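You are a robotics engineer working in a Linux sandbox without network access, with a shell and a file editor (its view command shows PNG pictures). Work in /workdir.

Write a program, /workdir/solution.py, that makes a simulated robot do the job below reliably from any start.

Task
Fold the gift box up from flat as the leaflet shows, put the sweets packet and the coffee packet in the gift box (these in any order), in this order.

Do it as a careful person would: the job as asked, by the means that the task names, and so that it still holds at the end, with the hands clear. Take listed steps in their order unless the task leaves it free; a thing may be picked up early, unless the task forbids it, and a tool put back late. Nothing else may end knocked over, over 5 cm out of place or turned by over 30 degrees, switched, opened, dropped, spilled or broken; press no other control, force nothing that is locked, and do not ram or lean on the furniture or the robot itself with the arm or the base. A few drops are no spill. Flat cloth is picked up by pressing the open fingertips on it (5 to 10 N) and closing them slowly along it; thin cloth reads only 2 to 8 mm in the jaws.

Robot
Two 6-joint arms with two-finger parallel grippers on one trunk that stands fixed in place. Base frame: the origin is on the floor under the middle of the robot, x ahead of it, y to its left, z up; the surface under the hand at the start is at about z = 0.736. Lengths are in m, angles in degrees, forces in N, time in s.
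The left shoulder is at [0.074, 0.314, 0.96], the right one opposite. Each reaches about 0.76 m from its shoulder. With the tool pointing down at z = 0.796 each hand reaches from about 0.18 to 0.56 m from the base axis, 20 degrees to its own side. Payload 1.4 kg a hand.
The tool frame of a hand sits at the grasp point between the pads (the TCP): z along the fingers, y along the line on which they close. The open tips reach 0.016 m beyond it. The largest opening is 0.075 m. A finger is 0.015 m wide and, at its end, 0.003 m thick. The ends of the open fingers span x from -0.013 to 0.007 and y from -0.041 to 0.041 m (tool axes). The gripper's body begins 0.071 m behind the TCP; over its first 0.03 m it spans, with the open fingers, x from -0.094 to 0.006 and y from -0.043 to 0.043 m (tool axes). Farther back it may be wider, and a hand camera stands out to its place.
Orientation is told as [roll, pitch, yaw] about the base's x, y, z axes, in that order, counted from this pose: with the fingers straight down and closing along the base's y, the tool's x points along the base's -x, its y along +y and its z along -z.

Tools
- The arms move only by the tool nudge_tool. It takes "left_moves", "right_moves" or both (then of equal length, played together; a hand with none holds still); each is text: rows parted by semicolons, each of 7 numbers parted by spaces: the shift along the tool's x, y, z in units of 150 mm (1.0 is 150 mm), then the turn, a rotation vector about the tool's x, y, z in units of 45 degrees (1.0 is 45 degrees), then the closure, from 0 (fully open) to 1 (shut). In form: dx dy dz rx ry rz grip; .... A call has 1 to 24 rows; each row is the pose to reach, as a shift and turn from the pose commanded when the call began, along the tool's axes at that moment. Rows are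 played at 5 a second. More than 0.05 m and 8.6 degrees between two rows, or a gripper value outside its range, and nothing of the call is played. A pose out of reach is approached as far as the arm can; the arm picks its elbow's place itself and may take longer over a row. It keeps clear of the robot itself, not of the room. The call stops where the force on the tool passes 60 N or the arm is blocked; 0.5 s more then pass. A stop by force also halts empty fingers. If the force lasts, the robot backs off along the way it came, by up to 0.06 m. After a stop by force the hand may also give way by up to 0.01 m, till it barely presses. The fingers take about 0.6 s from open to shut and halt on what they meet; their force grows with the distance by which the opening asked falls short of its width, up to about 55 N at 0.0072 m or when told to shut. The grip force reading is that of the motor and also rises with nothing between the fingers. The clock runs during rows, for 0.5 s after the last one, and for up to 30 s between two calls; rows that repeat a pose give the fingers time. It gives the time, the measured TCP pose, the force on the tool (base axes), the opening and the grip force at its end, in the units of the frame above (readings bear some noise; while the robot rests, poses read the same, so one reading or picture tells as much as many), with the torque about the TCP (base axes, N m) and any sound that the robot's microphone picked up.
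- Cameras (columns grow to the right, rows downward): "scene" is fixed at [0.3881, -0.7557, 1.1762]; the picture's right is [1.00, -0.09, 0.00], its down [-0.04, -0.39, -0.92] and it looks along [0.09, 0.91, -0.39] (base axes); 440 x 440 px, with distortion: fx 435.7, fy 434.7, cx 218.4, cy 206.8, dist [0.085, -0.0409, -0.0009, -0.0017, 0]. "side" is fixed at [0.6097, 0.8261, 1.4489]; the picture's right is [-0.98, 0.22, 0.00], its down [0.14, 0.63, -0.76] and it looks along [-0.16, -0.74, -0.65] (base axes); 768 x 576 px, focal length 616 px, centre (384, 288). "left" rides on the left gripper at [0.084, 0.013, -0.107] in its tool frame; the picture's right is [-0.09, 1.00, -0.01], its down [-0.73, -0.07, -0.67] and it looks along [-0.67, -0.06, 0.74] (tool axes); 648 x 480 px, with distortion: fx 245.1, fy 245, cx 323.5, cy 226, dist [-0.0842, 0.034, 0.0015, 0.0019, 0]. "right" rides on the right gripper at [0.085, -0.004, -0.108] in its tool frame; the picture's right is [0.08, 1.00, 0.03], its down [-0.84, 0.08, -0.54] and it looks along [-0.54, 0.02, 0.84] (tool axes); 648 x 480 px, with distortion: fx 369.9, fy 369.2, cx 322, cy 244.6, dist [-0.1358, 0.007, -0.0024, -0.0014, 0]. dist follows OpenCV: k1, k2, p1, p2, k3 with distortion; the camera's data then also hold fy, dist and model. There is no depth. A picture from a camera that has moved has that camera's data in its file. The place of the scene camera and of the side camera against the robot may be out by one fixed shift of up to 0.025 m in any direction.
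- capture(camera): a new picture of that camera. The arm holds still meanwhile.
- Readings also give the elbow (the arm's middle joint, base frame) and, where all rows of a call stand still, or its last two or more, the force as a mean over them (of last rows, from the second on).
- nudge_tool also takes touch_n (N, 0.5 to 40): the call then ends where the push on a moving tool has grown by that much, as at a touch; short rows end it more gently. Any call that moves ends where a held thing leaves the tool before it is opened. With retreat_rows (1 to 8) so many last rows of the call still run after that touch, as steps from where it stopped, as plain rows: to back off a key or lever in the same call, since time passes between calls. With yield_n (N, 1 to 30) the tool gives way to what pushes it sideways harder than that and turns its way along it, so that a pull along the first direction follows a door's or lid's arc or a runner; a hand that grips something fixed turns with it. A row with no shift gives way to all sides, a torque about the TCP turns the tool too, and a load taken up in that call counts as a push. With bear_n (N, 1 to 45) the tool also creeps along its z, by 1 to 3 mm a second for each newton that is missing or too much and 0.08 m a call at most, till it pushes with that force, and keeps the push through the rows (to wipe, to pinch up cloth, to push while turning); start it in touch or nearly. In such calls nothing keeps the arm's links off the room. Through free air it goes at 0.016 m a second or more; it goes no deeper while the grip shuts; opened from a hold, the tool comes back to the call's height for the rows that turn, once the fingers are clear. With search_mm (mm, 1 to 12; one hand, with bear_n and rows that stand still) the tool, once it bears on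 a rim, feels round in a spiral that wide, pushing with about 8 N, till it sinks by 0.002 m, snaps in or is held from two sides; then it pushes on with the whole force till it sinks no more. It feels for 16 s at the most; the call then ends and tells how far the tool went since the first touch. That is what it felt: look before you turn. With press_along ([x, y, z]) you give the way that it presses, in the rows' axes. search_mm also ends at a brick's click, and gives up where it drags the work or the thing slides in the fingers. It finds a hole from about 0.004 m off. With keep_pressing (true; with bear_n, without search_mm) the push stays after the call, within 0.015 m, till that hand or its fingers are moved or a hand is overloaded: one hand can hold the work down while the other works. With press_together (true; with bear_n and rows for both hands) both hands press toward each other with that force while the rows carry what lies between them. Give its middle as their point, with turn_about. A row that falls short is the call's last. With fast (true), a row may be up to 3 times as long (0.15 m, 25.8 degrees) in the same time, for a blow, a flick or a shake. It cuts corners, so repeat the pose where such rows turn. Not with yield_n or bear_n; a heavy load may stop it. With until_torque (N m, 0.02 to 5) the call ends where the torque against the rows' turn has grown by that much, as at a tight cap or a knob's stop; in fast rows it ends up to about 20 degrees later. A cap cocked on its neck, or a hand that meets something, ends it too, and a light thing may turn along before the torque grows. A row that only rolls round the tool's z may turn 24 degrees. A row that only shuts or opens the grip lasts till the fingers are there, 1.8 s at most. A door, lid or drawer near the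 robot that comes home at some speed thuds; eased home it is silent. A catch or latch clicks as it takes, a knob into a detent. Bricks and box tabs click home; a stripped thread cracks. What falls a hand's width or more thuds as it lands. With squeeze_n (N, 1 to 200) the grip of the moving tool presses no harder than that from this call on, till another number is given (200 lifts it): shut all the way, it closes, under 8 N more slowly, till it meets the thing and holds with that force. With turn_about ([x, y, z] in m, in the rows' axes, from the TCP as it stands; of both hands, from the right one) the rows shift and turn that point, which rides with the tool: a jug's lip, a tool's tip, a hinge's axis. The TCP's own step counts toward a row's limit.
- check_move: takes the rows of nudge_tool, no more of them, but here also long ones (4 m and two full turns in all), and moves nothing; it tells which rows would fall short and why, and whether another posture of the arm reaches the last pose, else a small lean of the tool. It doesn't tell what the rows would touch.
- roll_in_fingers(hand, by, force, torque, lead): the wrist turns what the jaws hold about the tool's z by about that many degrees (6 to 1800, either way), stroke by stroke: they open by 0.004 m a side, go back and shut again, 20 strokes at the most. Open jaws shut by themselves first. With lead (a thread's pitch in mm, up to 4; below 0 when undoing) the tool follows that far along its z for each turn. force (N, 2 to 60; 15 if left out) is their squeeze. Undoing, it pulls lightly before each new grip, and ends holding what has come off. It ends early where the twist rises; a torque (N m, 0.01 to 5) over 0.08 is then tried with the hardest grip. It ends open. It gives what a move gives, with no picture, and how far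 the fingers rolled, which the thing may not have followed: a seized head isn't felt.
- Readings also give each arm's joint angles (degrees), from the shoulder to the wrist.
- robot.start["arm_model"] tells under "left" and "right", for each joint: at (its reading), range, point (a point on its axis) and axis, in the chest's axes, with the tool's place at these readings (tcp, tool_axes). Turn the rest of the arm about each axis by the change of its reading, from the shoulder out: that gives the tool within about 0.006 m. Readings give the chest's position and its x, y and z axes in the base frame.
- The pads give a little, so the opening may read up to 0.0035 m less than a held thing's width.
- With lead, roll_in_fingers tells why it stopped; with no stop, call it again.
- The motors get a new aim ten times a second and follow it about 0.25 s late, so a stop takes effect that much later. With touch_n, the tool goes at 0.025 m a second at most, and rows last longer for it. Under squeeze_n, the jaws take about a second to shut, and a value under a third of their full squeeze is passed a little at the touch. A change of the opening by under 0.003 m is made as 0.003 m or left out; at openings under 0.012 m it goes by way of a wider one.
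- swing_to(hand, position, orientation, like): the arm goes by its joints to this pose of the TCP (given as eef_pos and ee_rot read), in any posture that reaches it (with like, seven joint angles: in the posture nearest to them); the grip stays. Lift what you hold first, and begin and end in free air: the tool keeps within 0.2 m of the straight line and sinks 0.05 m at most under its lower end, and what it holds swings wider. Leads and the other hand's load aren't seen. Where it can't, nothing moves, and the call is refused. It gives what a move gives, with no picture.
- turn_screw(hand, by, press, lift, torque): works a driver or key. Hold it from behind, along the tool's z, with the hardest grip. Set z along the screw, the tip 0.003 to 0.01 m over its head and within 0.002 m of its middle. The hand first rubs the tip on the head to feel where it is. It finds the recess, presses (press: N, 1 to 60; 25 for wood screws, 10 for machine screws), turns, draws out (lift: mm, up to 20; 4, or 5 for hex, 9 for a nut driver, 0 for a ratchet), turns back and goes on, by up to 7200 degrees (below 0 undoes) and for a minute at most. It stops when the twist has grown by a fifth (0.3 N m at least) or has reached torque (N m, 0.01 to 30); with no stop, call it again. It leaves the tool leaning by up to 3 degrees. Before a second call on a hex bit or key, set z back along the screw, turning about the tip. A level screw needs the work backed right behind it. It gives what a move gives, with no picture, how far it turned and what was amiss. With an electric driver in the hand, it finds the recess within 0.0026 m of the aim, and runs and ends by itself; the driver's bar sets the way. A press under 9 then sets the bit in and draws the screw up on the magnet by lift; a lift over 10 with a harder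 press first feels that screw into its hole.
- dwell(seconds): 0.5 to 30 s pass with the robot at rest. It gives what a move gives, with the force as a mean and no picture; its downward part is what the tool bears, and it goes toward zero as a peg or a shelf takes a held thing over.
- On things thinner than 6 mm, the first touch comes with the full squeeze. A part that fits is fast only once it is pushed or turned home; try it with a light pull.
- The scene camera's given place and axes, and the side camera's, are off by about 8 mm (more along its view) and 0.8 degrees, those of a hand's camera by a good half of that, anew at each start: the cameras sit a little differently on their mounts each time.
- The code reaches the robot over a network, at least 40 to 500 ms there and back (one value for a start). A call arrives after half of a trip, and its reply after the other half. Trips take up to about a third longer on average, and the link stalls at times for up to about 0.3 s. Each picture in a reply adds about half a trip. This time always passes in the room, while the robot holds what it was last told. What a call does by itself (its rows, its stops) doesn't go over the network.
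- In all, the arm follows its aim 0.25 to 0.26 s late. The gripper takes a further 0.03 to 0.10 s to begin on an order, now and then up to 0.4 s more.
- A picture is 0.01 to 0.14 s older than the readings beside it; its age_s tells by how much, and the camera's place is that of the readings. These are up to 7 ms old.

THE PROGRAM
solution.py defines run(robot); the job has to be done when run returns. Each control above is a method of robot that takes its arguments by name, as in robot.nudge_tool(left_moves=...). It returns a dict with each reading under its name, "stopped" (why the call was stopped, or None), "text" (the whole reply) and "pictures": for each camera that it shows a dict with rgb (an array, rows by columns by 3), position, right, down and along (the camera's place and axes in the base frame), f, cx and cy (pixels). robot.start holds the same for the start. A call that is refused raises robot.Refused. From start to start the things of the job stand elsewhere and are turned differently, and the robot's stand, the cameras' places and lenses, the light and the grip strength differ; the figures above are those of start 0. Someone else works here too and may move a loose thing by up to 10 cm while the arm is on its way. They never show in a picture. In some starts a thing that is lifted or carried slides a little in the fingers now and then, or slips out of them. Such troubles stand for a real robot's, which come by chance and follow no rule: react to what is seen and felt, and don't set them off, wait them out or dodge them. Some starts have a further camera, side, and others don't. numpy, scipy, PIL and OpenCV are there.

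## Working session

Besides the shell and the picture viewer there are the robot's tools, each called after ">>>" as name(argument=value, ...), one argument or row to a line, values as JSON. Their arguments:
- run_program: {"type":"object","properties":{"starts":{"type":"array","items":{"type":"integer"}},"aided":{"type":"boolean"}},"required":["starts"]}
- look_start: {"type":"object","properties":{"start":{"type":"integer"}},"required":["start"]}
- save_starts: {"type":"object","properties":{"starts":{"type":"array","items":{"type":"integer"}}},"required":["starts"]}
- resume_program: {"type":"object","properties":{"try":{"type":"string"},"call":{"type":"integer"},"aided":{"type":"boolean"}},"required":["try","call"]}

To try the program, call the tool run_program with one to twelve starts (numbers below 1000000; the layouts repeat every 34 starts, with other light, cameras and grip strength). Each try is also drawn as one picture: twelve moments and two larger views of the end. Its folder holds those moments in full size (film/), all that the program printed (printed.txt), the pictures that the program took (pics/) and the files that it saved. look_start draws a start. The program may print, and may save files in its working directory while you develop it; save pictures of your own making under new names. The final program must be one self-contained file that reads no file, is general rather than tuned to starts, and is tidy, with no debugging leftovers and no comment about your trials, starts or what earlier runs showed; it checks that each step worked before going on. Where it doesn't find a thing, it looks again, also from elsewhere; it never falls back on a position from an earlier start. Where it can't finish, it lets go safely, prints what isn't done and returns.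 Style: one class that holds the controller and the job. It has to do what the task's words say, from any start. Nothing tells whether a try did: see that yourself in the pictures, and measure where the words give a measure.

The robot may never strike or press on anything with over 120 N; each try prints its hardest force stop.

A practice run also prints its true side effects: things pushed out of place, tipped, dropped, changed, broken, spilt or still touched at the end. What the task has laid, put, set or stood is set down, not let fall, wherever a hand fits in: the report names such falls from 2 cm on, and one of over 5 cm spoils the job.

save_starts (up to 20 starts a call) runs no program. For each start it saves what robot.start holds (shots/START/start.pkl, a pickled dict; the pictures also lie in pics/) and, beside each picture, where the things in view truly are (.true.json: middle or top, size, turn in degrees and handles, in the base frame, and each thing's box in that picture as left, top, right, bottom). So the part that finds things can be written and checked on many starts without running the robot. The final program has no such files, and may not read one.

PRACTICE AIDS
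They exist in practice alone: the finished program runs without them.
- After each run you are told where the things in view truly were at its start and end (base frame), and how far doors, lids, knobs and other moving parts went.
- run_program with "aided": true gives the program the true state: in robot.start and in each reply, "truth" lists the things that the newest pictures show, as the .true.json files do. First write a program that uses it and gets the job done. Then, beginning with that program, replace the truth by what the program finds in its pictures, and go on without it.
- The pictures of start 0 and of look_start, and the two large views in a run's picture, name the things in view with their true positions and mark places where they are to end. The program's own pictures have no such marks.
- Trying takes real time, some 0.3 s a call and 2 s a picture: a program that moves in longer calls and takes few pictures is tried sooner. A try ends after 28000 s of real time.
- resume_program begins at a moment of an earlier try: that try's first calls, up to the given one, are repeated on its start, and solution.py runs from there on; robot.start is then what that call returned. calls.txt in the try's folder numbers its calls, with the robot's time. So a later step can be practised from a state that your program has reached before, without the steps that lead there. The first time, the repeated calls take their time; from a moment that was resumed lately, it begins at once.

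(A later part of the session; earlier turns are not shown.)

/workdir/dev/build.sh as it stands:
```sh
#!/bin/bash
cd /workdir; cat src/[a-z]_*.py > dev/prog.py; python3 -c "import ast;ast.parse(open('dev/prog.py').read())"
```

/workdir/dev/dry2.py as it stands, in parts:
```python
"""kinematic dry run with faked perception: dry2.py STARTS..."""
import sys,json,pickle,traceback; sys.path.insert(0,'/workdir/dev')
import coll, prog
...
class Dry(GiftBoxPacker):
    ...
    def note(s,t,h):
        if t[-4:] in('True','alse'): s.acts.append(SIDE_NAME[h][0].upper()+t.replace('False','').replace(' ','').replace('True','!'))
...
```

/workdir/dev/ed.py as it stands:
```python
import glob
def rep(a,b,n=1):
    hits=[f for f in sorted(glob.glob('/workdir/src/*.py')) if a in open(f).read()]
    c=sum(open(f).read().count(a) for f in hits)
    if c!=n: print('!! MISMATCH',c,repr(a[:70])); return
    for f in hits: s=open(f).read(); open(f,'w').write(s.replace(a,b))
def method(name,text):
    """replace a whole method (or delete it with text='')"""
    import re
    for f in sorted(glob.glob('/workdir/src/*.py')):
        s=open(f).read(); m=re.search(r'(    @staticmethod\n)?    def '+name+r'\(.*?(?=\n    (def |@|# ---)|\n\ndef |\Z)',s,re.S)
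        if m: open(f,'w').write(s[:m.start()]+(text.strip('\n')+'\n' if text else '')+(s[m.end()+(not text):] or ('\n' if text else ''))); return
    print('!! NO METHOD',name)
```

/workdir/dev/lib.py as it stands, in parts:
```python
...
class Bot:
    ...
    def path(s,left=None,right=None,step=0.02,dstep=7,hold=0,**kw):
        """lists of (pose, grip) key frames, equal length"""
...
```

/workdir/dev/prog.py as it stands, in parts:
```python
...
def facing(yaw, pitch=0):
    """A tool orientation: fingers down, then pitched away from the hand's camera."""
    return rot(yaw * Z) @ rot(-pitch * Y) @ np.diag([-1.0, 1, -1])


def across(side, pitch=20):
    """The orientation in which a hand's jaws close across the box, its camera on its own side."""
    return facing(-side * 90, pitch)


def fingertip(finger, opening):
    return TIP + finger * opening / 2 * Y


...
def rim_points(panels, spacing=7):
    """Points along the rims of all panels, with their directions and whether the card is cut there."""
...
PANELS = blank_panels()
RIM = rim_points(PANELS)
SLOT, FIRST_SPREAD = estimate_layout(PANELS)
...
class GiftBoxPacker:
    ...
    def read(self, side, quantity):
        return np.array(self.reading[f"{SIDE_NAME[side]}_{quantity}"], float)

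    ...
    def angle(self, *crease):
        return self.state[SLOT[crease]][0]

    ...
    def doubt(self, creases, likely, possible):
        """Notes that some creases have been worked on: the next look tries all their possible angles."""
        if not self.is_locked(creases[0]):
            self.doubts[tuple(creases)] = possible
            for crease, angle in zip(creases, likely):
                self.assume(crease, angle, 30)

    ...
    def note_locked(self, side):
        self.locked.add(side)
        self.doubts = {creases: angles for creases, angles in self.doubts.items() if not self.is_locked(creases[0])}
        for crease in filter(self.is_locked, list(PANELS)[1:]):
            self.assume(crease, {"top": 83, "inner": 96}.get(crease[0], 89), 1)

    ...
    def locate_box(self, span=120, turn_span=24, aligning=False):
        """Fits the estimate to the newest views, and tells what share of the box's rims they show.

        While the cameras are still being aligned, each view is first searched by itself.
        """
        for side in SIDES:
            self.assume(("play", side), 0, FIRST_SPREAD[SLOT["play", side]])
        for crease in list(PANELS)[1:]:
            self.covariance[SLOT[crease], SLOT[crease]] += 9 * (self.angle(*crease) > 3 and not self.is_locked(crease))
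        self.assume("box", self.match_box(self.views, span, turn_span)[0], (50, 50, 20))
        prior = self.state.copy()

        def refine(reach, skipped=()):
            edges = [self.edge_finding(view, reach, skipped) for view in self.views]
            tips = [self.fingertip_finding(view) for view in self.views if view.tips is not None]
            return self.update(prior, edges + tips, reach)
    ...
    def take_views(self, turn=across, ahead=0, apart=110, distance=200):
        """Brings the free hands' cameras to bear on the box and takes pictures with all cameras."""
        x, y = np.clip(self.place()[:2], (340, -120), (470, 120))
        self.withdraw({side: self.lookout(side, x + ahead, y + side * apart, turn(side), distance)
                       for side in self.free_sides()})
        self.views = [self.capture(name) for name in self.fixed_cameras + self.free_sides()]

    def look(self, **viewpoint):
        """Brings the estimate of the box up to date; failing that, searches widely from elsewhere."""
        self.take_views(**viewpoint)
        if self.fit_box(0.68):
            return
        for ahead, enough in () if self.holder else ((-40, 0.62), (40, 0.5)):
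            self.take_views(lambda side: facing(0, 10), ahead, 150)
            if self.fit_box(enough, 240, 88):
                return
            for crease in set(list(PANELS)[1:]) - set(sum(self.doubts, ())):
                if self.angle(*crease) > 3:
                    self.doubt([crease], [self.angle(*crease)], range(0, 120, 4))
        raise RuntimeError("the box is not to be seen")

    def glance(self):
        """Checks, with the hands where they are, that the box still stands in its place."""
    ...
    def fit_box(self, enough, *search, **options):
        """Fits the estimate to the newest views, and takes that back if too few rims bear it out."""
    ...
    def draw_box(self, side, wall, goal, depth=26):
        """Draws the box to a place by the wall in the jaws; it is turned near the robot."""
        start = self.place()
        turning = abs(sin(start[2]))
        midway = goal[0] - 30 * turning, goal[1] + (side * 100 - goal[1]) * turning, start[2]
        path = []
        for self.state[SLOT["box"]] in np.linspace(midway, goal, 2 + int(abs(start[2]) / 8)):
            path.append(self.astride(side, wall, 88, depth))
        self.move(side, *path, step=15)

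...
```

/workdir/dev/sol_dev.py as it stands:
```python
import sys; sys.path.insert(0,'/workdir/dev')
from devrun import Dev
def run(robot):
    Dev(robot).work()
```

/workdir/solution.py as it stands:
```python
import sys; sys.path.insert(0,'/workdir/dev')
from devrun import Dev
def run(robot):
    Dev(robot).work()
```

```bash
cd /workdir && for r in 057_start41 057_start55 057_start60 057_start62 057_start63 056_start57 056_start64; do echo $r; grep -E "^(find|under)|inbox|set down|PRINT" runs/$r/log.txt | sed -E 's/ m\[.*\|/ /; s/ [0-9]+s / /' | cut -c1-70 | tr '\n' ';' | tr -s ' '; echo; done | cut -c1-1500
```

```text
057_start41
find7 sweets [415,251,9] [0.53, 0.06] err[-5,10,1];find9 coffee [457,-463,-84] [-0.01, 0.57] err[6,5,0];under10 sweets [413,250,9] 0.84 err[-7,9,1]; 3[set down] l [168,448,11] lag[-2,0,-6] F[-2,1,6] w46;under11 sweets [456,380,0] 0.83 err[-14,9,2];PRINT Setback with raising the long walls: the wall has slipped out of;find18 sweets [463,384,3] [0.52, 0.05] err[-7,13,5];find20 coffee [457,-463,-84] [-0.12, 0.59] err[6,5,0];PRINT Setback with raising the long walls: the wall has slipped out of;find24 sweets [463,385,0] [0.52, 0.04] err[-7,14,2];find26 coffee [458,-464,-84] [-0.12, 0.58] err[7,4,0];under53 sweets [456,381,-3] 0.83 err[-14,10,-1]; 104[set down] l [-1,46,14] lag[1,-1,-6] F[-2,1,6] w46; 105[inbox sweets 1.28 -0 58] l [-3,110,1] lag[-1,-1,-2] F[5,-2,1] w7; 106[inbox coffee -0.26 -50 -88] l [-3,110,1] lag[-1,-1,-2] F[5,-2,1];find58 coffee [460,-460,-84] [-0.1, 0.6] err[9,8,0];under59 coffee [465,-465,-81] 0.76 err[14,3,3]; 110[set down] r [-1,-48,12] lag[1,3,-4] F[-1,0,6] w50; 111[inbox sweets 1.21 -0 58] l [-2,115,1] lag[-2,-2,-1] F[-6,2,-2] w; 112[inbox coffee 1.42 -8 -54] l [-2,115,1] lag[-2,-2,-1] F[-6,2,-2] ;
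057_start55
find7 sweets [502,362,-71] [0.39, 0.04] err[13,-5,-1];find9 coffee [609,-273,-77] [0.02, 0.62] err[13,5,0];under10 sweets [498,375,-68] 0.5 err[9,8,2]; 3[set down] l [212,261,7] lag[2,1,-2] F[-2,1,7] w49;find15 sweets [429,367,0] [0.45, 0.04] err[11,3,0];under15 sweets [429,367,0] 0.04 err[11,3,0];find17 coffee [474,-288,-84] [0.03, 0.57] err[11,-2,0];under18 coffee [476,-285,-84] 0.87 err[13,1,0]; 8[set down] r [-350,-215,8] lag[-2,1,-3] F[-1,1,7] w51;under19 coffee [430,-367,3] 0.86 err[15,1,3];under47 sweets [426,368,0] 0.48 err[8,4,0]; 80[set down] l [2,45,13] lag[-2,0,-5] F[-2,1,5] w49; 81[inbox sweets 1.27 4 54] l [2,110,2] lag[-3,0,-2] F[6,-2,0] w75; 82[inbox coffee -0.34 -67 -88] l [2,110,2] lag[-3,0,-2] F[6,-2,0] w7;find52 coffee [428,-365,-3] [0.03, 0.55] err[13,3,-3];under53 coffee [430,-367,0] 0.87 err[15,1,0]; 86[set down] r [-1,-44,17] lag[1,-1,-9] F[-2,-2,9] w51; 87[inbox sweets 1.19 4 52] l [3,114,2] lag[-4,-1,-3] F[-5,2,-2] w75; 88[inbox coffee 1.43 -0 -52] l [3,114,2] lag[-4,-1,-3] F[-5,2,-2] w7;
057_start60
find7 sweets [430,272,-13] [0.7, 0.04] err[2,7,1];find9 coffee [439,-351,-32] [-0.12, 0.63] err[7,5,1];under10 sweets [429,274,-13] 0.91 err[1,9,1]; 3[set down] l [-80,362,8] lag[1,0,-3] F[-1,0,7] w49;under11 sweets [390,369,0] 0.9 err[0,12,2];under12 coffee [437,-352,-32] 0.91 err[5,4,1]; 7[set down] r [116,-347,9] lag[2,-1,-4] F[0,2,9] w50;under13 coffee [385,-367,0] 0.9 err[4,2,0];under41 sweets [391,366,0] 0.89 err[1,9,2]; 85[set down] l [0,45,13] lag[0,0,-5] F[-1,0,7] w49; 86[inbox sweets 1.40 1 56] l [2,112,2] lag[-1,-2,-2] F[7,-2,0] w74; 87[inbox coffee -0.24 -54 77] l [2,112,2] lag[-1,-2,-2] F[7,-2,0] w7;find46 coffee [387,-363,0] [-0.08, 0.62] err[6,6,0];under47 coffee [385,-365,0] 0.91 err[4,4,0]; 91[set down] r [0,-45,16] lag[0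,0,-8] F[-1,1,8] w50; 92[inbox sweets 1.31 1 54] l [3,112,0] lag[-2,-1,0] F[-6,3,-1] w74; 93[inbox coffee 1.17 -3 -54] l [3,112,0] lag[-2,-1,0] F[-6,3,-1] w74;
057_start62
find7 sweets [424,459,16] [0.29, 0.01] err[0,9,-12];find9 coffee [635,-187,84] [-0.09, 0.39] err[5,0,-1];find11 coffee [473,-218,81] [0.03, 0.62] err[4,-3,-1];under12 coffee [471,-218,81] 0.84 err[2,-3,-1]; 4[set down] r [18,-473,9] lag[2,-1,-4] F[0,2,8] w47;under13 coffee [387,-367,0] 0.79 err[-4,-3,0];under43 sweets [429,453,29] 0.85 err[5,3,1]; 88[set down] l [-1,44,13] lag[1,1,-5] F[-1,1,5] w52; 89[inbox sweets 1.39 2 56] l [2,112,2] lag[-1,-1,-3] F[6,-2,1] w75; 90[inbox coffee -0.10 -58 -60] l [2,112,2] lag[-1,-1,-3] F[6,-2,1] w;find48 coffee [394,-365,-3] [-0.09, 0.59] err[3,-1,-3];under49 coffee [389,-365,0] 0.81 err[-2,-1,0]; 94[set down] r [2,-45,12] lag[-2,0,-4] F[0,1,3] w47; 95[inbox sweets 1.32 0 56] l [3,111,1] lag[-1,0,-2] F[-7,2,-1] w75; 96[inbox coffee 1.11 4 -52] l [3,111,1] lag[-1,0,-2] F[-7,2,-1] w75;
057_start63
find7 sweets [359,260,-3] [0.46, 0.23] err[8,-6,-14];find9 coffee [344,-427,-55] [0.05, 0.41] err[-4,-17,-12];under10 sweets [360,263,10] 0.89 err[9,-3,-1]; 3[set down] l [104,389,12] lag[-3,-1,-7] F[0,0,5] w50;under11 sweets [427,369,0] 0.85 err[10,-3,-1];under41 sweets [431,367,0] 0.85 err[14,-5,-1]; 81[set down] l [2,44,12] lag[-2,2,-4] F[-1,0,6] w50; 82[inbox sweets 1.61 -8 52] l [-5,114,0] lag[0,-1,-1] F[6,-2,0] w75; 83[inbox coffee -0.29 88 47] l [-5,114,0] lag[0,-1,-1] F[6,-2,0] w75;find46 coffee [344,-425,-58] [0.04, 0.43] err[-4,-15,-15];under47 coffee [344,-421,-45] 0.83 err[-4,-11,-2]; 87[set down] r [3,-44,14] lag[-3,-1,-6] F[0,0,4] w45; 88[inbox sweets 1.47 -6 52] l [-2,115,-2] lag[-2,-2,1] F[-6,2,-2] w7; 89[inbox coffee 1.36 -0 -54] l [-2,115,-2] lag[-2,-2,1] F[-6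,2,-2] w;
056_start57
find7 sweets [338,301,-36] [0.87, 0.23] err[-7,2,-1];find9 coffee [438,-367,-9] [0.02, 0.49] err[-3,2,2];under10 sweets [342,300,-36] 0.95 err[-3,1,-1]; 3[set down] l [-222,191,10] lag[-2,-1,-5] F[0,2,9] w47;under11 sweets [387,369,0] 0.96 err[-5,3,0];under40 sweets [387,367,0] 0.97 err[-5,1,0]; 82[set down] l [1,43,14] lag[-1,2,-6] F[0,0,4] w47; 83[inbox sweets 1.52 -8 50] l [3,113,2] lag[-2,-3,-2] F[6,-3,1] w75; 84[inbox coffee -0.22 -52 -90] l [3,113,2] lag[-2,-3,-2] F[6,-3,1] w;find45 coffee [436,-369,-9] [0.03, 0.51] err[-5,0,2];under46 coffee [434,-370,-12] 0.91 err[-7,-1,-1]; 88[set down] r [2,-41,15] lag[-2,-4,-7] F[0,0,6] w48; 89[inbox sweets 1.27 -8 48] l [4,116,1] lag[-2,-3,-2] F[-6,3,-1] w75; 90[inbox coffee 1.29 -0 -56] l [4,116,1] lag[-2,-3,-2] F[-6,3,-1] w7;
056_start64
find7 sweets [361,66,10] [0.73, 0.02] err[2,7,0];find9 coffee [359,-490,-6] [-0.1, 0.61] err[12,6,-2];under10 sweets [361,64,13] 0.91 err[2,5,3]; 3[set down] l [-432,263,9] lag[0,-1,-4] F[-1,1,4] w49;under11 sweets [438,369,0] 0.94 err[-9,11,2];under41 sweets [441,369,0] 0.93 err[-6,11,2]; 76[set down] l [3,43,14] lag[-3,2,-6] F[-2,0,5] w49; 77[inbox sweets 1.33 -4 52] l [-7,110,2] lag[0,0,-2] F[6,-4,0] w75; 78[inbox coffee -0.16 89 35] l [-7,110,2] lag[0,0,-2] F[6,-4,0] w75;find46 coffee [358,-492,-3] [-0.1, 0.58] err[11,4,1];under47 coffee [359,-493,-3] 0.93 err[12,3,1]; 82[set down] r [2,-45,17] lag[-2,1,-9] F[-2,0,7] w48; 83[inbox sweets 1.14 -4 52] l [-2,114,0] lag[-2,-2,-1] F[-7,2,-2] w7; 84[inbox coffee 1.37 -14 -56] l [-2,114,0] lag[-2,-2,-1] F[-7,2,-2] ;
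```

```bash
cd /workdir && cat > tmp/e.py <<'EOF'
import sys; sys.path.insert(0,'/workdir/dev')
from ed import *
rep('''def fingertip(finger, opening):''','''def onward(side):
    """The orientation in which a hand's camera looks away from the robot."""
    return facing(0, 10)


def fingertip(finger, opening):''',0) if False else None
method('look','''
    def look(self, **viewpoint):
        """Brings the estimate of the box up to date; failing that, searches more widely from elsewhere."""
        self.take_views(**viewpoint)
        if self.fit_box(0.68):
            return
        for ahead, enough in ((-40, 0.62), (40, 0.5)):
            self.take_views(lambda side: across(side, 10) if self.holder else facing(0, 10), ahead, 150)
            if self.fit_box(enough) if self.holder else self.fit_box(enough, 240, 88):
                return
            for crease in set(CREASES) - set(sum(self.doubts, ())):
                if self.angle(*crease) > 3:
                    self.doubt([crease], [self.angle(*crease)], range(0, 120, 4))
        raise RuntimeError("the box is not to be seen")
''')
rep('''RIM = rim_points(PANELS)''','''CREASES = list(PANELS)[1:]
RIM = rim_points(PANELS)''')
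rep('filter(self.is_locked, list(PANELS)[1:])','filter(self.is_locked, CREASES)')
rep('for crease in list(PANELS)[1:]:','for crease in CREASES:')
rep('''        for self.state[SLOT["box"]] in np.linspace(midway, goal, 2 + int(abs(start[2]) / 8)):
            path.append''','''        for place in np.linspace(midway, goal, 2 + int(abs(start[2]) / 8)):
            self.state[SLOT["box"]] = place
            path.append''')
EOF
python3 tmp/e.py; dev/build.sh; cat > dev/final.sh <<'EOF'
#!/bin/bash
# builds the standalone solution.py
cd /workdir; dev/build.sh; grep -v '^\s*self\.note(' dev/prog.py > solution.py; python3 -c "import ast;ast.parse(open('solution.py').read())"; python3 -m pyflakes solution.py 2>/dev/null; wc -l solution.py; awk 'length>120{print FILENAME":"FNR": "length}' solution.py
EOF
chmod +x dev/final.sh; dev/final.sh; cat dev/dry2.py | head -60; time python3 dev/dry2.py full 2 8 | tail -20
```

```text
1470 solution.py
solution.py:1131: 123
"""kinematic dry run with faked perception: dry2.py STARTS..."""
import sys,json,pickle,traceback; sys.path.insert(0,'/workdir/dev')
import coll, prog
from prog import *
def truth(n):
    o={}
    for c in('scene','side'):
        for t in json.load(open(f'/workdir/shots/{n}/pics/000_{c}.true.json'))['things']: o[t['name']]=t
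    return o
class Dry(GiftBoxPacker):
    def __init__(s,n,edge):
        S=pickle.load(open(f'/workdir/shots/{n}/start.pkl','rb')); s.T=truth(n); s.E=edge; s.q=None; s.msg={}; s.rows=0; s.calls=0; s.pics=0; s.acts=[]
        super().__init__(SimpleNamespace(start=S)); s.q={h:s.arms[h].goal for h in SIDES}
        s.packets={k:np.r_[np.array(s.T[k+' packet']['centre'][:2])*1e3,s.T[k+' packet']['yaw']] for k in PACKETS}
    def where(s): return '/'.join(f.name for f in traceback.extract_stack() if f.filename.endswith('prog.py') and f.name not in('work','achieve','<lambda>','move','move_both','<dictcomp>'))[-45:]
    def warn(s,k,v): k=(k,s.where()); s.msg[k]=max(s.msg.get(k,-99),round(v))
    def read_joints(s,h): return super().read_joints(h) if s.q is None else s.q[h]
    def synchronise(s,h): pass
    def note(s,t,h):
        if t[-4:] in('True','alse'): s.acts.append(SIDE_NAME[h][0].upper()+t.replace('False','').replace(' ','').replace('True','!'))
    def capture(s,n): s.pics+=1
    def match_box(s,*a): g=s.T['gift box']; return np.r_[np.array(g['centre'][:2])*1e3,g['yaw']%180-90],1
    def locate_box(s,*a,**k): s.doubts={}; return 1
    def find_packet(s,n): pass
    def seen_in_box(s,n): return len(s.locked)==2 and abs(s.packets[n][1])<100
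    def pull_nearer(s,n,h): super().pull_nearer(n,h); p=s.arms[h].points[0][:2]; s.packets[n][:2]=p+unit(s.packets[n][:2]-p)*440; s.acts.append('pull')
    def drag(s,h,a,b,press=0): super().drag(h,a,b,press); s.to=b[:2] if press else None; s.acts+=['drag']*bool(press)
    def look(s,**k):
        if getattr(s,'to',None) is not None: s.state[:2]=s.to; s.to=None
        super().look(**k)
    def look_under_hand(s,*a): s.pics+=1; return 0
    def width(s,h): w=s.where(); return 70 if 'break' in w else 3 if 'hold' in w or 'wedge' in w else 48
    def lag(s,h): return Z*16*('feel' in s.where() and s.aim(h).pose[0,3]>s.E)
    def press_end_home(s,h): super().press_end_home(h); s.clicks+=2
    def achieve(s,goal,done,action,*a):
        def act():
            if goal[:3]!='rai': s.acts.append(goal[:3])
            action()
        super().achieve(goal,done,act,*a)
    def plan(s,h,wps):
        arm,o=super().plan(h,wps); d=length(np.concatenate(difference(s.forward(h,arm.goal)[0],wps[-1].pose)))
        if d>2: s.warn('miss'+SIDE_NAME[h][0],d)
        return arm,o
    def play(s,orders,options):
        n=len(next(iter(orders.values()))); s.rows+=n; s.calls+=1+n//24; op={h:s.arms[h].opening for h in SIDES}
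        for i in list(range(1,n,2))+[n-1]:
            for h in orders: s.q[h]=s.backward(h,orders[h][i].pose,s.q[h],0)[0]; op[h]=orders[h][i].opening
            S={}
            for h in SIDES:
                M=s.forward(h,s.q[h])[0]; cz=carry(M,[88,0,-110])[2]-s.table()
                if cz<55 and not s.arms[h].force.any(): s.warn('camlow',-cz)
                M[:3,3]/=1e3; S[SIDE_NAME[h]]=(M,1-op[h]/75,s.q[h]*RAD)
            g=coll.gap(S)*1e3
            if g<15: s.warn('gap',-g)
        for h in orders: s.q[h]=s.arms[h].goal
if __name__=='__main__':
    full=sys.argv[1]=='full'
    for a in sys.argv[2:]:
        n,_,e=a.partition(':'); b=Dry(int(n),float(e or (360 if n=='0' else 240))); prog.print=lambda *a:b.warn(a[0][-60:],0)
        try: b.work() if full else (b.prepare(),b.make_room(),b.raise_walls())Traceback (most recent call last):
  File "/workdir/dev/dry2.py", line 60, in <module>
    try: b.work() if full else (b.prepare(),b.make_room(),b.raise_walls())
         ~~~~~~^^
  File "/workdir/dev/prog.py", line 1489, in work
    steps[0]()
    ~~~~~~~~^^
  File "/workdir/dev/prog.py", line 1458, in prepare
    self.note_table_edge()
    ~~~~~~~~~~~~~~~~~~~~^^
  File "/workdir/dev/prog.py", line 939, in note_table_edge
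    clearness, x, slope = self.locate_table_edge(230, max(250, nearest + 80))
                          ~~~~~~~~~~~~~~~~~~~~~~^^^^^^^^^^^^^^^^^^^^^^^^^^^^^
  File "/workdir/dev/prog.py", line 806, in locate_table_edge
    pixels = project(view, self.camera(view)[0], grid)
                           ~~~~~~~~~~~^^^^^^
  File "/workdir/dev/prog.py", line 558, in camera
    frame, twists = view.frame, np.zeros((len(self.state), 6))
                    ^^^^^^^^^^
AttributeError: 'NoneType' object has no attribute 'frame'

real	0m0.541s
user	0m0.679s
sys	0m0.062s
```

```bash
cd /workdir && sed -i 's/^    def find_packet(s,n): pass/    def find_packet(s,n): pass\n    def locate_table_edge(s,*a): return 1,s.E,0.1/' dev/dry2.py && time python3 dev/dry2.py pre 2:344 8:350 3:320 6:310 17:300 19:318 25:300 27:268 5:258 | cut -c1-250
```

```text
2:344 E 353 put drag Rfar117 Rfar-85 Rnear144 Rnear-62 cre
8:350 E 359 put Rfar104 Rfar-97 Rnear150 Rnear-56 cre
3:320 E 329 put Lnear76 Lnear-125 Lfar92 Lfar-109 cre
6:310 E 319 put Lnear50 Lnear-151 Lfar90 Lfar-111 cre
17:300 E 309 put Lnear93 Lnear-107 Lfar90 Lfar-111 cre
19:318 E 327 put put pull Rnear52 Rnear-148 Rfar92 Rfar-109 cre
      camlow make_room/put_aside/pick_up/pull_nearer/drag 51
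25:300 E 309 put Rfar71 Rfar-130 Rnear111 Rnear-95 cre
27:268 E 277 put drag Lfar115 Lfar-85 Rnear6 Rnear-193 cre
5:258 E 267 put drag Lnear113 Lnear-92 Lfar91 Lfar-111 cre
real	0m15.724s
user	0m15.830s
sys	0m0.096s
```

>>> run_program(
  starts=[70,42,37,51,40,59],
)

```text
start 70: the program ran to its end; ended at 643 s after 428 calls; force stops 0; side effects: none; picture: runs/058_start70/film.png
truly, at the start (base frame, m): gift box middle [0.471, -0.083, 0.737], turned -72.0 degrees; sweets packet middle [0.425, 0.223, 0.752], turned 111.0 degrees; gift box inside top [0.475, -0.081, 0.739], turned -72.0 degrees; coffee packet middle [0.516, -0.419, 0.752], turned -49.0 degrees; gift box left front ear middle [0.34, 0.017, 0.737], turned to 0.0 degrees (shut 90.0, open 0.0); gift box left inner wall middle [0.41, 0.11, 0.737], turned to 0.0 degrees (shut 90.0, open 0.0); gift box left wall top middle [0.419, 0.079, 0.737], turned to 0.0 degrees (shut 90.0, open 0.0); gift box left outer wall middle [0.429, 0.049, 0.737], turned to 0.0 degrees (shut 90.0, open 0.0); gift box left back ear middle [0.52, 0.074, 0.737], turned to 0.0 degrees (shut 90.0, open 0.0); gift box front wall middle [0.38, -0.112, 0.737], turned to 0.0 degrees (shut 90.0, open 0.0); gift box back wall middle [0.562, -0.053, 0.737], turned to 0.0 degrees (shut 90.0, open 0.0); gift box right front ear middle [0.422, -0.239, 0.737], turned to 0.0 degrees (shut 90.0, open 0.0); gift box right outer wall middle [0.513, -0.214, 0.737], turned to 0.0 degrees (shut 90.0, open 0.0); gift box right back ear middle [0.602, -0.182, 0.737], turned to 0.0 degrees (shut 90.0, open 0.0); gift box right wall top middle [0.522, -0.244, 0.737], turned to 0.0 degrees (shut 90.0, open 0.0);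 gift box right inner wall middle [0.532, -0.275, 0.737], turned to 0.0 degrees (shut 90.0, open 0.0)
truly, at the end (base frame, m): gift box middle [0.417, -0.009, 0.737], turned -93.0 degrees; sweets packet middle [0.42, 0.04, 0.755], turned 175.0 degrees; gift box inside top [0.421, -0.009, 0.739], turned -93.0 degrees; coffee packet middle [0.413, -0.052, 0.755], turned -3.0 degrees; gift box right wall top middle [0.412, -0.114, 0.795], turned to 90.9 degrees (shut 90.0, open 0.0); gift box left wall top middle [0.422, 0.096, 0.796], turned to 81.6 degrees (shut 90.0, open 0.0); gift box right outer wall middle [0.412, -0.117, 0.766], turned to 89.5 degrees (shut 90.0, open 0.0); gift box left outer wall middle [0.422, 0.1, 0.766], turned to 89.6 degrees (shut 90.0, open 0.0); gift box right inner wall middle [0.412, -0.11, 0.766], turned to 88.4 degrees (shut 90.0, open 0.0); gift box left inner wall middle [0.421, 0.093, 0.768], turned to 97.6 degrees (shut 90.0, open 0.0); gift box right back ear middle [0.449, -0.115, 0.765], turned to 89.6 degrees (shut 90.0, open 0.0); gift box right front ear middle [0.375, -0.112, 0.765], turned to 89.6 degrees (shut 90.0, open 0.0); gift box left front ear middle [0.385, 0.098, 0.765], turned to 89.6 degrees (shut 90.0, open 0.0); gift box left back ear middle [0.459, 0.095, 0.765], turned to 89.6 degrees (shut 90.0, open 0.0); gift box back wall middle [0.483, -0.012, 0.766], turned to 89.2 degrees (shut 90.0, open 0.0); gift box front wall middle [0.35, -0.006, 0.766], turned to 89.4 degrees (shut 90.0, open 0.0)
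truly, parts that move: gift box left front ear turns from 90 (shut) to 0 (open) degrees: 0 at the start, -7.7 to 144.6 on the way, 89.6 at the end; gift box left inner wall turns from 90 (shut) to 0 (open) degrees: 0 at the start, 0 to 105.3 on the way, 97.6 at the end; gift box left wall top turns from 90 (shut) to 0 (open) degrees: 0 at the start, 0 to 98.8 on the way, 81.6 at the end; gift box left outer wall turns from 90 (shut) to 0 (open) degrees: 0 at the start, 0 to 90.1 on the way, 89.6 at the end; gift box left back ear turns from 90 (shut) to 0 (open) degrees: 0 at the start, 0 to 162.5 on the way, 89.6 at the end; gift box front wall turns from 90 (shut) to 0 (open) degrees: 0 at the start, 0 to 140.2 on the way, 89.4 at the end; gift box back wall turns from 90 (shut) to 0 (open) degrees: 0 at the start, 0 to 112.7 on the way, 89.2 at the end; gift box right front ear turns from 90 (shut) to 0 (open) degrees: 0 at the start, -7.7 to 151.3 on the way, 89.6 at the end
The box is folded and both packets are in it.

start 42: the program ran to its end; ended at 652 s after 445 calls; force stops 0; side effects: none; picture: runs/058_start42/film.png
truly, at the start (base frame, m): gift box middle [0.424, -0.102, 0.74], turned -98.0 degrees; sweets packet middle [0.518, 0.249, 0.753], turned 151.0 degrees; gift box inside top [0.428, -0.103, 0.741], turned -98.0 degrees; coffee packet middle [0.533, -0.456, 0.754], turned 104.0 degrees; gift box right inner wall middle [0.395, -0.302, 0.74], turned to 0.0 degrees (shut 90.0, open 0.0); gift box right wall top middle [0.399, -0.27, 0.74], turned to 0.0 degrees (shut 90.0, open 0.0); gift box right front ear middle [0.311, -0.221, 0.74], turned to 0.0 degrees (shut 90.0, open 0.0); gift box right outer wall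 middle [0.404, -0.238, 0.74], turned to 0.0 degrees (shut 90.0, open 0.0); gift box left inner wall middle [0.454, 0.097, 0.74], turned to 0.0 degrees (shut 90.0, open 0.0); gift box left wall top middle [0.45, 0.066, 0.74], turned to 0.0 degrees (shut 90.0, open 0.0)
truly, at the end (base frame, m): gift box middle [0.403, -0.009, 0.74], turned -90.0 degrees; sweets packet middle [0.4, 0.037, 0.756], turned -180.0 degrees; gift box inside top [0.407, -0.009, 0.741], turned -90.0 degrees; coffee packet middle [0.401, -0.056, 0.757], turned -180.0 degrees; gift box right wall top middle [0.403, -0.114, 0.798], turned to 89.6 degrees (shut 90.0, open 0.0); gift box left wall top middle [0.403, 0.096, 0.798], turned to 88.2 degrees (shut 90.0, open 0.0); gift box right outer wall middle [0.403, -0.118, 0.769], turned to 89.5 degrees (shut 90.0, open 0.0); gift box right inner wall middle [0.403, -0.11, 0.769], turned to 89.7 degrees (shut 90.0, open 0.0); gift box left outer wall middle [0.403, 0.1, 0.769], turned to 89.5 degrees (shut 90.0, open 0.0); gift box right front ear middle [0.366, -0.114, 0.768], turned to 89.6 degrees (shut 90.0, open 0.0); gift box right back ear middle [0.44, -0.114, 0.768], turned to 89.6 degrees (shut 90.0, open 0.0); gift box left inner wall middle [0.403, 0.092, 0.77], turned to 91.1 degrees (shut 90.0, open 0.0); gift box left back ear middle [0.44, 0.096, 0.768], turned to 89.6 degrees (shut 90.0, open 0.0); gift box left front ear middle [0.366, 0.096, 0.768], turned to 89.6 degrees (shut 90.0, open 0.0); gift box front wall middle [0.336, -0.009, 0.769], turned to 89.4 degrees (shut 90.0, open 0.0); gift box back wall middle [0.47, -0.009, 0.769], turned to 89.2 degrees (shut 90.0, open 0.0)
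truly, parts that move: gift box right inner wall turns from 90 (shut) to 0 (open) degrees: 0 at the start, 0 to 106.3 on the way, 89.7 at the end; gift box right wall top turns from 90 (shut) to 0 (open) degrees: 0 at the start, 0 to 99.1 on the way, 89.6 at the end; gift box right front ear turns from 90 (shut) to 0 (open) degrees: 0 at the start, -8.5 to 151.8 on the way, 89.6 at the end; gift box right outer wall turns from 90 (shut) to 0 (open) degrees: 0 at the start, 0 to 90.5 on the way, 89.5 at the end; gift box left inner wall turns from 90 (shut) to 0 (open) degrees: 0 at the start, -1.4 to 103.8 on the way, 91.1 at the end; gift box left wall top turns from 90 (shut) to 0 (open) degrees: 0 at the start, -1.5 to 99.3 on the way, 88.2 at the end; gift box left front ear turns from 90 (shut) to 0 (open) degrees: 0 at the start, -8.5 to 150.2 on the way, 89.6 at the end; gift box left outer wall turns from 90 (shut) to 0 (open) degrees: 0 at the start, 0 to 90.4 on the way, 89.5 at the end
Setback with raising the long walls: the wall has slipped out of the jaws
The box is folded and both packets are in it.

start 37: the program ran to its end; ended at 644 s after 410 calls; force stops 0; side effects: none; picture: runs/058_start37/film.png
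truly, at the start (base frame, m): gift box middle [0.464, 0.124, 0.74], turned -50.0 degrees; sweets packet middle [0.427, 0.441, 0.753], turned 149.0 degrees; gift box inside top [0.467, 0.127, 0.741], turned -50.0 degrees; coffee packet middle [0.51, -0.266, 0.756], turned 34.0 degrees; gift box left inner wall middle [0.334, 0.278, 0.74], turned to 0.0 degrees (shut 90.0, open 0.0); gift box left wall top middle [0.354, 0.254, 0.74], turned to 0.0 degrees (shut 90.0, open 0.0); gift box left back ear middle [0.449, 0.288, 0.74], turned to 0.0 degrees (shut 90.0, open 0.0); gift box left outer wall middle [0.375, 0.229, 0.74], turned to 0.0 degrees (shut 90.0, open 0.0); gift box left front ear middle [0.305, 0.166, 0.74], turned to 0.0 degrees (shut 90.0, open 0.0)
truly, at the end (base frame, m): gift box middle [0.397, -0.007, 0.74], turned -92.0 degrees; sweets packet middle [0.394, 0.041, 0.756], turned 178.0 degrees; gift box inside top [0.401, -0.007, 0.741], turned -92.0 degrees; coffee packet middle [0.397, -0.052, 0.759], turned -2.0 degrees; gift box right wall top middle [0.394, -0.112, 0.798], turned to 81.5 degrees (shut 90.0, open 0.0); gift box left wall top middle [0.401, 0.098, 0.798], turned to 87.0 degrees (shut 90.0, open 0.0); gift box right outer wall middle [0.394, -0.116, 0.769], turned to 89.6 degrees (shut 90.0, open 0.0); gift box left outer wall middle [0.401, 0.101, 0.769], turned to 89.5 degrees (shut 90.0, open 0.0); gift box right inner wall middle [0.394, -0.109, 0.77], turned to 97.7 degrees (shut 90.0, open 0.0); gift box right back ear middle [0.431, -0.114, 0.768], turned to 89.6 degrees (shut 90.0, open 0.0); gift box left inner wall middle [0.401, 0.094, 0.77], turned to 92.2 degrees (shut 90.0, open 0.0); gift box right front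 ear middle [0.357, -0.111, 0.768], turned to 89.6 degrees (shut 90.0, open 0.0); gift box left front ear middle [0.364, 0.099, 0.768], turned to 89.6 degrees (shut 90.0, open 0.0); gift box left back ear middle [0.438, 0.097, 0.768], turned to 89.6 degrees (shut 90.0, open 0.0); gift box back wall middle [0.464, -0.009, 0.769], turned to 89.6 degrees (shut 90.0, open 0.0); gift box front wall middle [0.331, -0.005, 0.769], turned to 89.4 degrees (shut 90.0, open 0.0)
truly, parts that move: gift box left inner wall turns from 90 (shut) to 0 (open) degrees: 0 at the start, 0 to 104.4 on the way, 92.2 at the end; gift box left wall top turns from 90 (shut) to 0 (open) degrees: 0 at the start, 0 to 99 on the way, 87 at the end; gift box left back ear turns from 90 (shut) to 0 (open) degrees: 0 at the start, 0 to 162.6 on the way, 89.6 at the end; gift box left outer wall turns from 90 (shut) to 0 (open) degrees: 0 at the start, 0 to 90.2 on the way, 89.5 at the end; gift box left front ear turns from 90 (shut) to 0 (open) degrees: 0 at the start, -4.4 to 147.6 on the way, 89.6 at the end; gift box front wall turns from 90 (shut) to 0 (open) degrees: 0 at the start, 0 to 139.1 on the way, 89.4 at the end; gift box right front ear turns from 90 (shut) to 0 (open) degrees: 0 at the start, -4.4 to 144.6 on the way, 89.6 at the end; gift box back wall turns from 90 (shut) to 0 (open) degrees: 0 at the start, 0 to 113.3 on the way, 89.6 at the end
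Setback with putting the coffee aside: a finger came down on the coffee packet
The box is folded and both packets are in it.

start 51: the program ran to its end; ended at 799 s after 414 calls; force stops 0; side effects: none; picture: runs/058_start51/film.png
truly, at the start (base frame, m): gift box middle [0.496, 0.061, 0.732], turned 125.0 degrees; sweets packet middle [0.575, 0.28, 0.746], turned -89.0 degrees; gift box inside top [0.492, 0.059, 0.733], turned 125.0 degrees; coffee packet middle [0.529, -0.42, 0.747], turned 41.0 degrees; gift box back wall middle [0.418, 0.006, 0.732], turned to 0.0 degrees (shut 90.0, open 0.0); gift box left back ear middle [0.497, -0.103, 0.732], turned to 0.0 degrees (shut 90.0, open 0.0); gift box right back ear middle [0.341, 0.117, 0.732], turned to 0.0 degrees (shut 90.0, open 0.0); gift box right inner wall middle [0.379, 0.226, 0.732], turned to 0.0 degrees (shut 90.0, open 0.0); gift box left outer wall middle [0.575, -0.051, 0.732], turned to 0.0 degrees (shut 90.0, open 0.0); gift box left wall top middle [0.594, -0.077, 0.732], turned to 0.0 degrees (shut 90.0, open 0.0); gift box right wall top middle [0.397, 0.2, 0.732], turned to 0.0 degrees (shut 90.0, open 0.0); gift box left inner wall middle [0.612, -0.103, 0.732], turned to 0.0 degrees (shut 90.0, open 0.0); gift box right outer wall middle [0.416, 0.173, 0.732], turned to 0.0 degrees (shut 90.0, open 0.0); gift box right front ear middle [0.495, 0.226, 0.732], turned to 0.0 degrees (shut 90.0, open 0.0)
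truly, at the end (base frame, m): gift box middle [0.393, -0.001, 0.732], turned 89.0 degrees; sweets packet middle [0.392, 0.042, 0.749], turned -1.0 degrees; gift box inside top [0.389, -0.001, 0.733], turned 89.0 degrees; coffee packet middle [0.399, -0.046, 0.749], turned -1.0 degrees; gift box left wall top middle [0.391, -0.106, 0.79], turned to 83.4 degrees (shut 90.0, open 0.0); gift box right wall top middle [0.394, 0.104, 0.79], turned to 82.3 degrees (shut 90.0, open 0.0); gift box left outer wall middle [0.391, -0.11, 0.761], turned to 89.5 degrees (shut 90.0, open 0.0); gift box left inner wall middle [0.391, -0.103, 0.762], turned to 95.8 degrees (shut 90.0, open 0.0); gift box left front ear middle [0.429, -0.107, 0.76], turned to 89.6 degrees (shut 90.0, open 0.0); gift box right outer wall middle [0.394, 0.107, 0.761], turned to 89.6 degrees (shut 90.0, open 0.0); gift box left back ear middle [0.354, -0.106, 0.76], turned to 89.6 degrees (shut 90.0, open 0.0); gift box right inner wall middle [0.394, 0.1, 0.762], turned to 97.0 degrees (shut 90.0, open 0.0); gift box right front ear middle [0.431, 0.103, 0.76], turned to 89.6 degrees (shut 90.0, open 0.0); gift box right back ear middle [0.357, 0.104, 0.76], turned to 89.6 degrees (shut 90.0, open 0.0); gift box front wall middle [0.46, -0.002, 0.761], turned to 89.3 degrees (shut 90.0, open 0.0); gift box back wall middle [0.326, 0.0, 0.761], turned to 89.4 degrees (shut 90.0, open 0.0)
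truly, parts that move: gift box back wall turns from 90 (shut) to 0 (open) degrees: 0 at the start, 0 to 144.5 on the way, 89.4 at the end; gift box left back ear turns from 90 (shut) to 0 (open) degrees: 0 at the start, -17.7 to 145.3 on the way, 89.6 at the end; gift box right back ear turns from 90 (shut) to 0 (open) degrees: 0 at the start, -17.7 to 152.4 on the way, 89.6 at the end; gift box right inner wall turns from 90 (shut) to 0 (open) degrees: 0 at the start, 0 to 103.9 on the way, 97 at the end; gift box left outer wall turns from 90 (shut) to 0 (open) degrees: 0 at the start, 0 to 90.4 on the way, 89.5 at the end; gift box left wall top turns from 90 (shut) to 0 (open) degrees: 0 at the start, 0 to 98.3 on the way, 83.4 at the end; gift box right wall top turns from 90 (shut) to 0 (open) degrees: 0 at the start, 0 to 98.4 on the way, 82.3 at the end; gift box left inner wall turns from 90 (shut) to 0 (open) degrees: 0 at the start, 0 to 105.1 on the way, 95.8 at the end
Setback with putting the sweets aside: a finger came down on the sweets packet
The box is folded and both packets are in it.

start 40: the program ran to its end; ended at 681 s after 431 calls; force stops 0; side effects: none; picture: runs/058_start40/film.png
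truly, at the start (base frame, m): gift box middle [0.445, 0.06, 0.733], turned -61.0 degrees; sweets packet middle [0.553, 0.42, 0.747], turned 114.0 degrees; gift box inside top [0.449, 0.062, 0.735], turned -61.0 degrees; coffee packet middle [0.625, -0.343, 0.748], turned -43.0 degrees; gift box left wall top middle [0.362, 0.209, 0.733], turned to 0.0 degrees (shut 90.0, open 0.0); gift box left inner wall middle [0.347, 0.237, 0.733], turned to 0.0 degrees (shut 90.0, open 0.0); gift box left outer wall middle [0.378, 0.181, 0.733], turned to 0.0 degrees (shut 90.0, open 0.0); gift box left front ear middle [0.297, 0.132, 0.733], turned to 0.0 degrees (shut 90.0, open 0.0); gift box left back ear middle [0.462, 0.224, 0.733], turned to 0.0 degrees (shut 90.0, open 0.0); gift box front wall middle [0.362, 0.014, 0.733], turned to 0.0 degrees (shut 90.0, open 0.0); gift box back wall middle [0.529, 0.107, 0.733], turned to 0.0 degrees (shut 90.0, open 0.0); gift box right outer wall middle [0.512, -0.06, 0.733], turned to 0.0 degrees (shut 90.0, open 0.0); gift box right front ear middle [0.429, -0.103, 0.733], turned to 0.0 degrees (shut 90.0, open 0.0); gift box right back ear middle [0.593, -0.011, 0.733], turned to 0.0 degrees (shut 90.0, open 0.0); gift box right wall top middle [0.528, -0.088, 0.733], turned to 0.0 degrees (shut 90.0, open 0.0); leaflet middle [0.737, 0.145, 0.864], turned -78.0 degrees
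truly, at the end (base frame, m): gift box middle [0.396, -0.006, 0.733], turned -91.0 degrees; sweets packet middle [0.397, 0.041, 0.75], turned 179.0 degrees; gift box inside top [0.4, -0.006, 0.735], turned -91.0 degrees; coffee packet middle [0.4, -0.049, 0.751], turned 0.0 degrees; gift box left wall top middle [0.398, 0.099, 0.792], turned to 80.0 degrees (shut 90.0, open 0.0); gift box right wall top middle [0.394, -0.112, 0.791], turned to 87.3 degrees (shut 90.0, open 0.0); gift box left front ear middle [0.361, 0.1, 0.761], turned to 89.6 degrees (shut 90.0, open 0.0); gift box right front ear middle [0.357, -0.111, 0.761], turned to 89.6 degrees (shut 90.0, open 0.0); gift box left outer wall middle [0.398, 0.102, 0.762], turned to 89.6 degrees (shut 90.0, open 0.0); gift box left inner wall middle [0.398, 0.095, 0.764], turned to 99.2 degrees (shut 90.0, open 0.0); gift box right outer wall middle [0.394, -0.115, 0.762], turned to 89.5 degrees (shut 90.0, open 0.0); gift box right inner wall middle [0.394, -0.108, 0.763], turned to 92.0 degrees (shut 90.0, open 0.0); gift box front wall middle [0.329, -0.005, 0.762], turned to 89.4 degrees (shut 90.0, open 0.0); gift box back wall middle [0.463, -0.008, 0.762], turned to 89.2 degrees (shut 90.0, open 0.0); leaflet middle [0.737, 0.145, 0.864], turned -78.0 degrees
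truly, parts that move: gift box left wall top turns from 90 (shut) to 0 (open) degrees: 0 at the start, -0.1 to 99.4 on the way, 80 at the end; gift box left inner wall turns from 90 (shut) to 0 (open) degrees: 0 at the start, 0 to 105.8 on the way, 99.2 at the end; gift box left outer wall turns from 90 (shut) to 0 (open) degrees: 0 at the start, 0 to 90.4 on the way, 89.6 at the end; gift box left front ear turns from 90 (shut) to 0 (open) degrees: 0 at the start, -16.3 to 142.4 on the way, 89.6 at the end; gift box left back ear turns from 90 (shut) to 0 (open) degrees: 0 at the start, 0 to 157.5 on the way, 89.6 at the end; gift box front wall turns from 90 (shut) to 0 (open) degrees: 0 at the start, 0 to 144 on the way, 89.4 at the end; gift box back wall turns from 90 (shut) to 0 (open) degrees: 0 at the start, 0 to 110.9 on the way, 89.2 at the end; gift box right outer wall turns from 90 (shut) to 0 (open) degrees: 0 at the start, 0 to 90.5 on the way, 89.5 at the end
The box is folded and both packets are in it.

start 59: the program ran to its end; ended at 917 s after 532 calls; force stops 0; side effects: none; picture: runs/058_start59/film.png
truly, at the start (base frame, m): gift box middle [0.41, -0.206, 0.748], turned -103.0 degrees; sweets packet middle [0.509, 0.112, 0.762], turned -115.0 degrees; gift box inside top [0.414, -0.207, 0.75], turned -103.0 degrees; coffee packet middle [0.292, -0.464, 0.763], turned -51.0 degrees; gift box right front ear middle [0.287, -0.315, 0.748], turned to 0.0 degrees (shut 90.0, open 0.0); gift box right outer wall middle [0.379, -0.34, 0.748], turned to 0.0 degrees (shut 90.0, open 0.0); gift box front wall middle [0.317, -0.184, 0.748], turned to 0.0 degrees (shut 90.0, open 0.0); gift box right wall top middle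 [0.371, -0.371, 0.748], turned to 0.0 degrees (shut 90.0, open 0.0); gift box right inner wall middle [0.364, -0.402, 0.748], turned to 0.0 degrees (shut 90.0, open 0.0); gift box right back ear middle [0.471, -0.358, 0.748], turned to 0.0 degrees (shut 90.0, open 0.0); gift box back wall middle [0.503, -0.228, 0.748], turned to 0.0 degrees (shut 90.0, open 0.0); gift box left front ear middle [0.349, -0.053, 0.748], turned to 0.0 degrees (shut 90.0, open 0.0); gift box left outer wall middle [0.442, -0.072, 0.748], turned to 0.0 degrees (shut 90.0, open 0.0); gift box left wall top middle [0.449, -0.04, 0.748], turned to 0.0 degrees (shut 90.0, open 0.0); gift box left back ear middle [0.533, -0.096, 0.748], turned to 0.0 degrees (shut 90.0, open 0.0); gift box left inner wall middle [0.457, -0.009, 0.748], turned to 0.0 degrees (shut 90.0, open 0.0)
truly, at the end (base frame, m): gift box middle [0.376, 0.059, 0.748], turned -86.0 degrees; sweets packet middle [0.385, 0.375, 0.762], turned -180.0 degrees; gift box inside top [0.38, 0.06, 0.75], turned -86.0 degrees; coffee packet middle [0.292, -0.464, 0.763], turned -51.0 degrees; gift box right inner wall middle [0.387, -0.099, 0.793], turned to 82.6 degrees (shut 90.0, open 0.0); gift box right front ear middle [0.335, -0.057, 0.784], turned to 73.1 degrees (shut 90.0, open 0.0); gift box left front ear middle [0.32, 0.164, 0.785], turned to 82.3 degrees (shut 90.0, open 0.0); gift box left back ear middle [0.421, 0.169, 0.787], turned to 88.0 degrees (shut 90.0, open 0.0); gift box right back ear middle [0.436, -0.044, 0.787], turned to 84.8 degrees (shut 90.0, open 0.0); gift box right wall top middle [0.388, -0.108, 0.765], turned to 16.2 degrees (shut 90.0, open 0.0); gift box right outer wall middle [0.386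, -0.077, 0.756], turned to 14.8 degrees (shut 90.0, open 0.0); gift box left outer wall middle [0.366, 0.196, 0.749], turned to 0.2 degrees (shut 90.0, open 0.0); gift box left wall top middle [0.364, 0.229, 0.749], turned to 0.2 degrees (shut 90.0, open 0.0); gift box left inner wall middle [0.361, 0.26, 0.749], turned to 0.1 degrees (shut 90.0, open 0.0); gift box front wall middle [0.3, 0.054, 0.776], turned to 70.0 degrees (shut 90.0, open 0.0); gift box back wall middle [0.455, 0.065, 0.774], turned to 63.0 degrees (shut 90.0, open 0.0)
truly, parts that move: gift box right front ear turns from 90 (shut) to 0 (open) degrees: 0 at the start, -6.5 to 142 on the way, 73.1 at the end; gift box right outer wall turns from 90 (shut) to 0 (open) degrees: 0 at the start, 0 to 90.5 on the way, 14.8 at the end; gift box front wall turns from 90 (shut) to 0 (open) degrees: 0 at the start, 0 to 139.2 on the way, 70 at the end; gift box right wall top turns from 90 (shut) to 0 (open) degrees: 0 at the start, -4.3 to 62.5 on the way, 16.2 at the end; gift box right inner wall turns from 90 (shut) to 0 (open) degrees: 0 at the start, 0 to 140.7 on the way, 82.6 at the end; gift box right back ear turns from 90 (shut) to 0 (open) degrees: 0 at the start, 0 to 152 on the way, 84.8 at the end; gift box back wall turns from 90 (shut) to 0 (open) degrees: 0 at the start, 0 to 113.6 on the way, 63 at the end; gift box left front ear turns from 90 (shut) to 0 (open) degrees: 0 at the start, -6.5 to 144 on the way, 82.3 at the end
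Setback with raising the long walls: the wall has slipped out of the jaws
Setback with rolling the right end over: the box is not to be seen
Setback with locking the right end: the box is not to be seen
Stopped: the box is not to be seen. Not done: fold ends, pack packets
```

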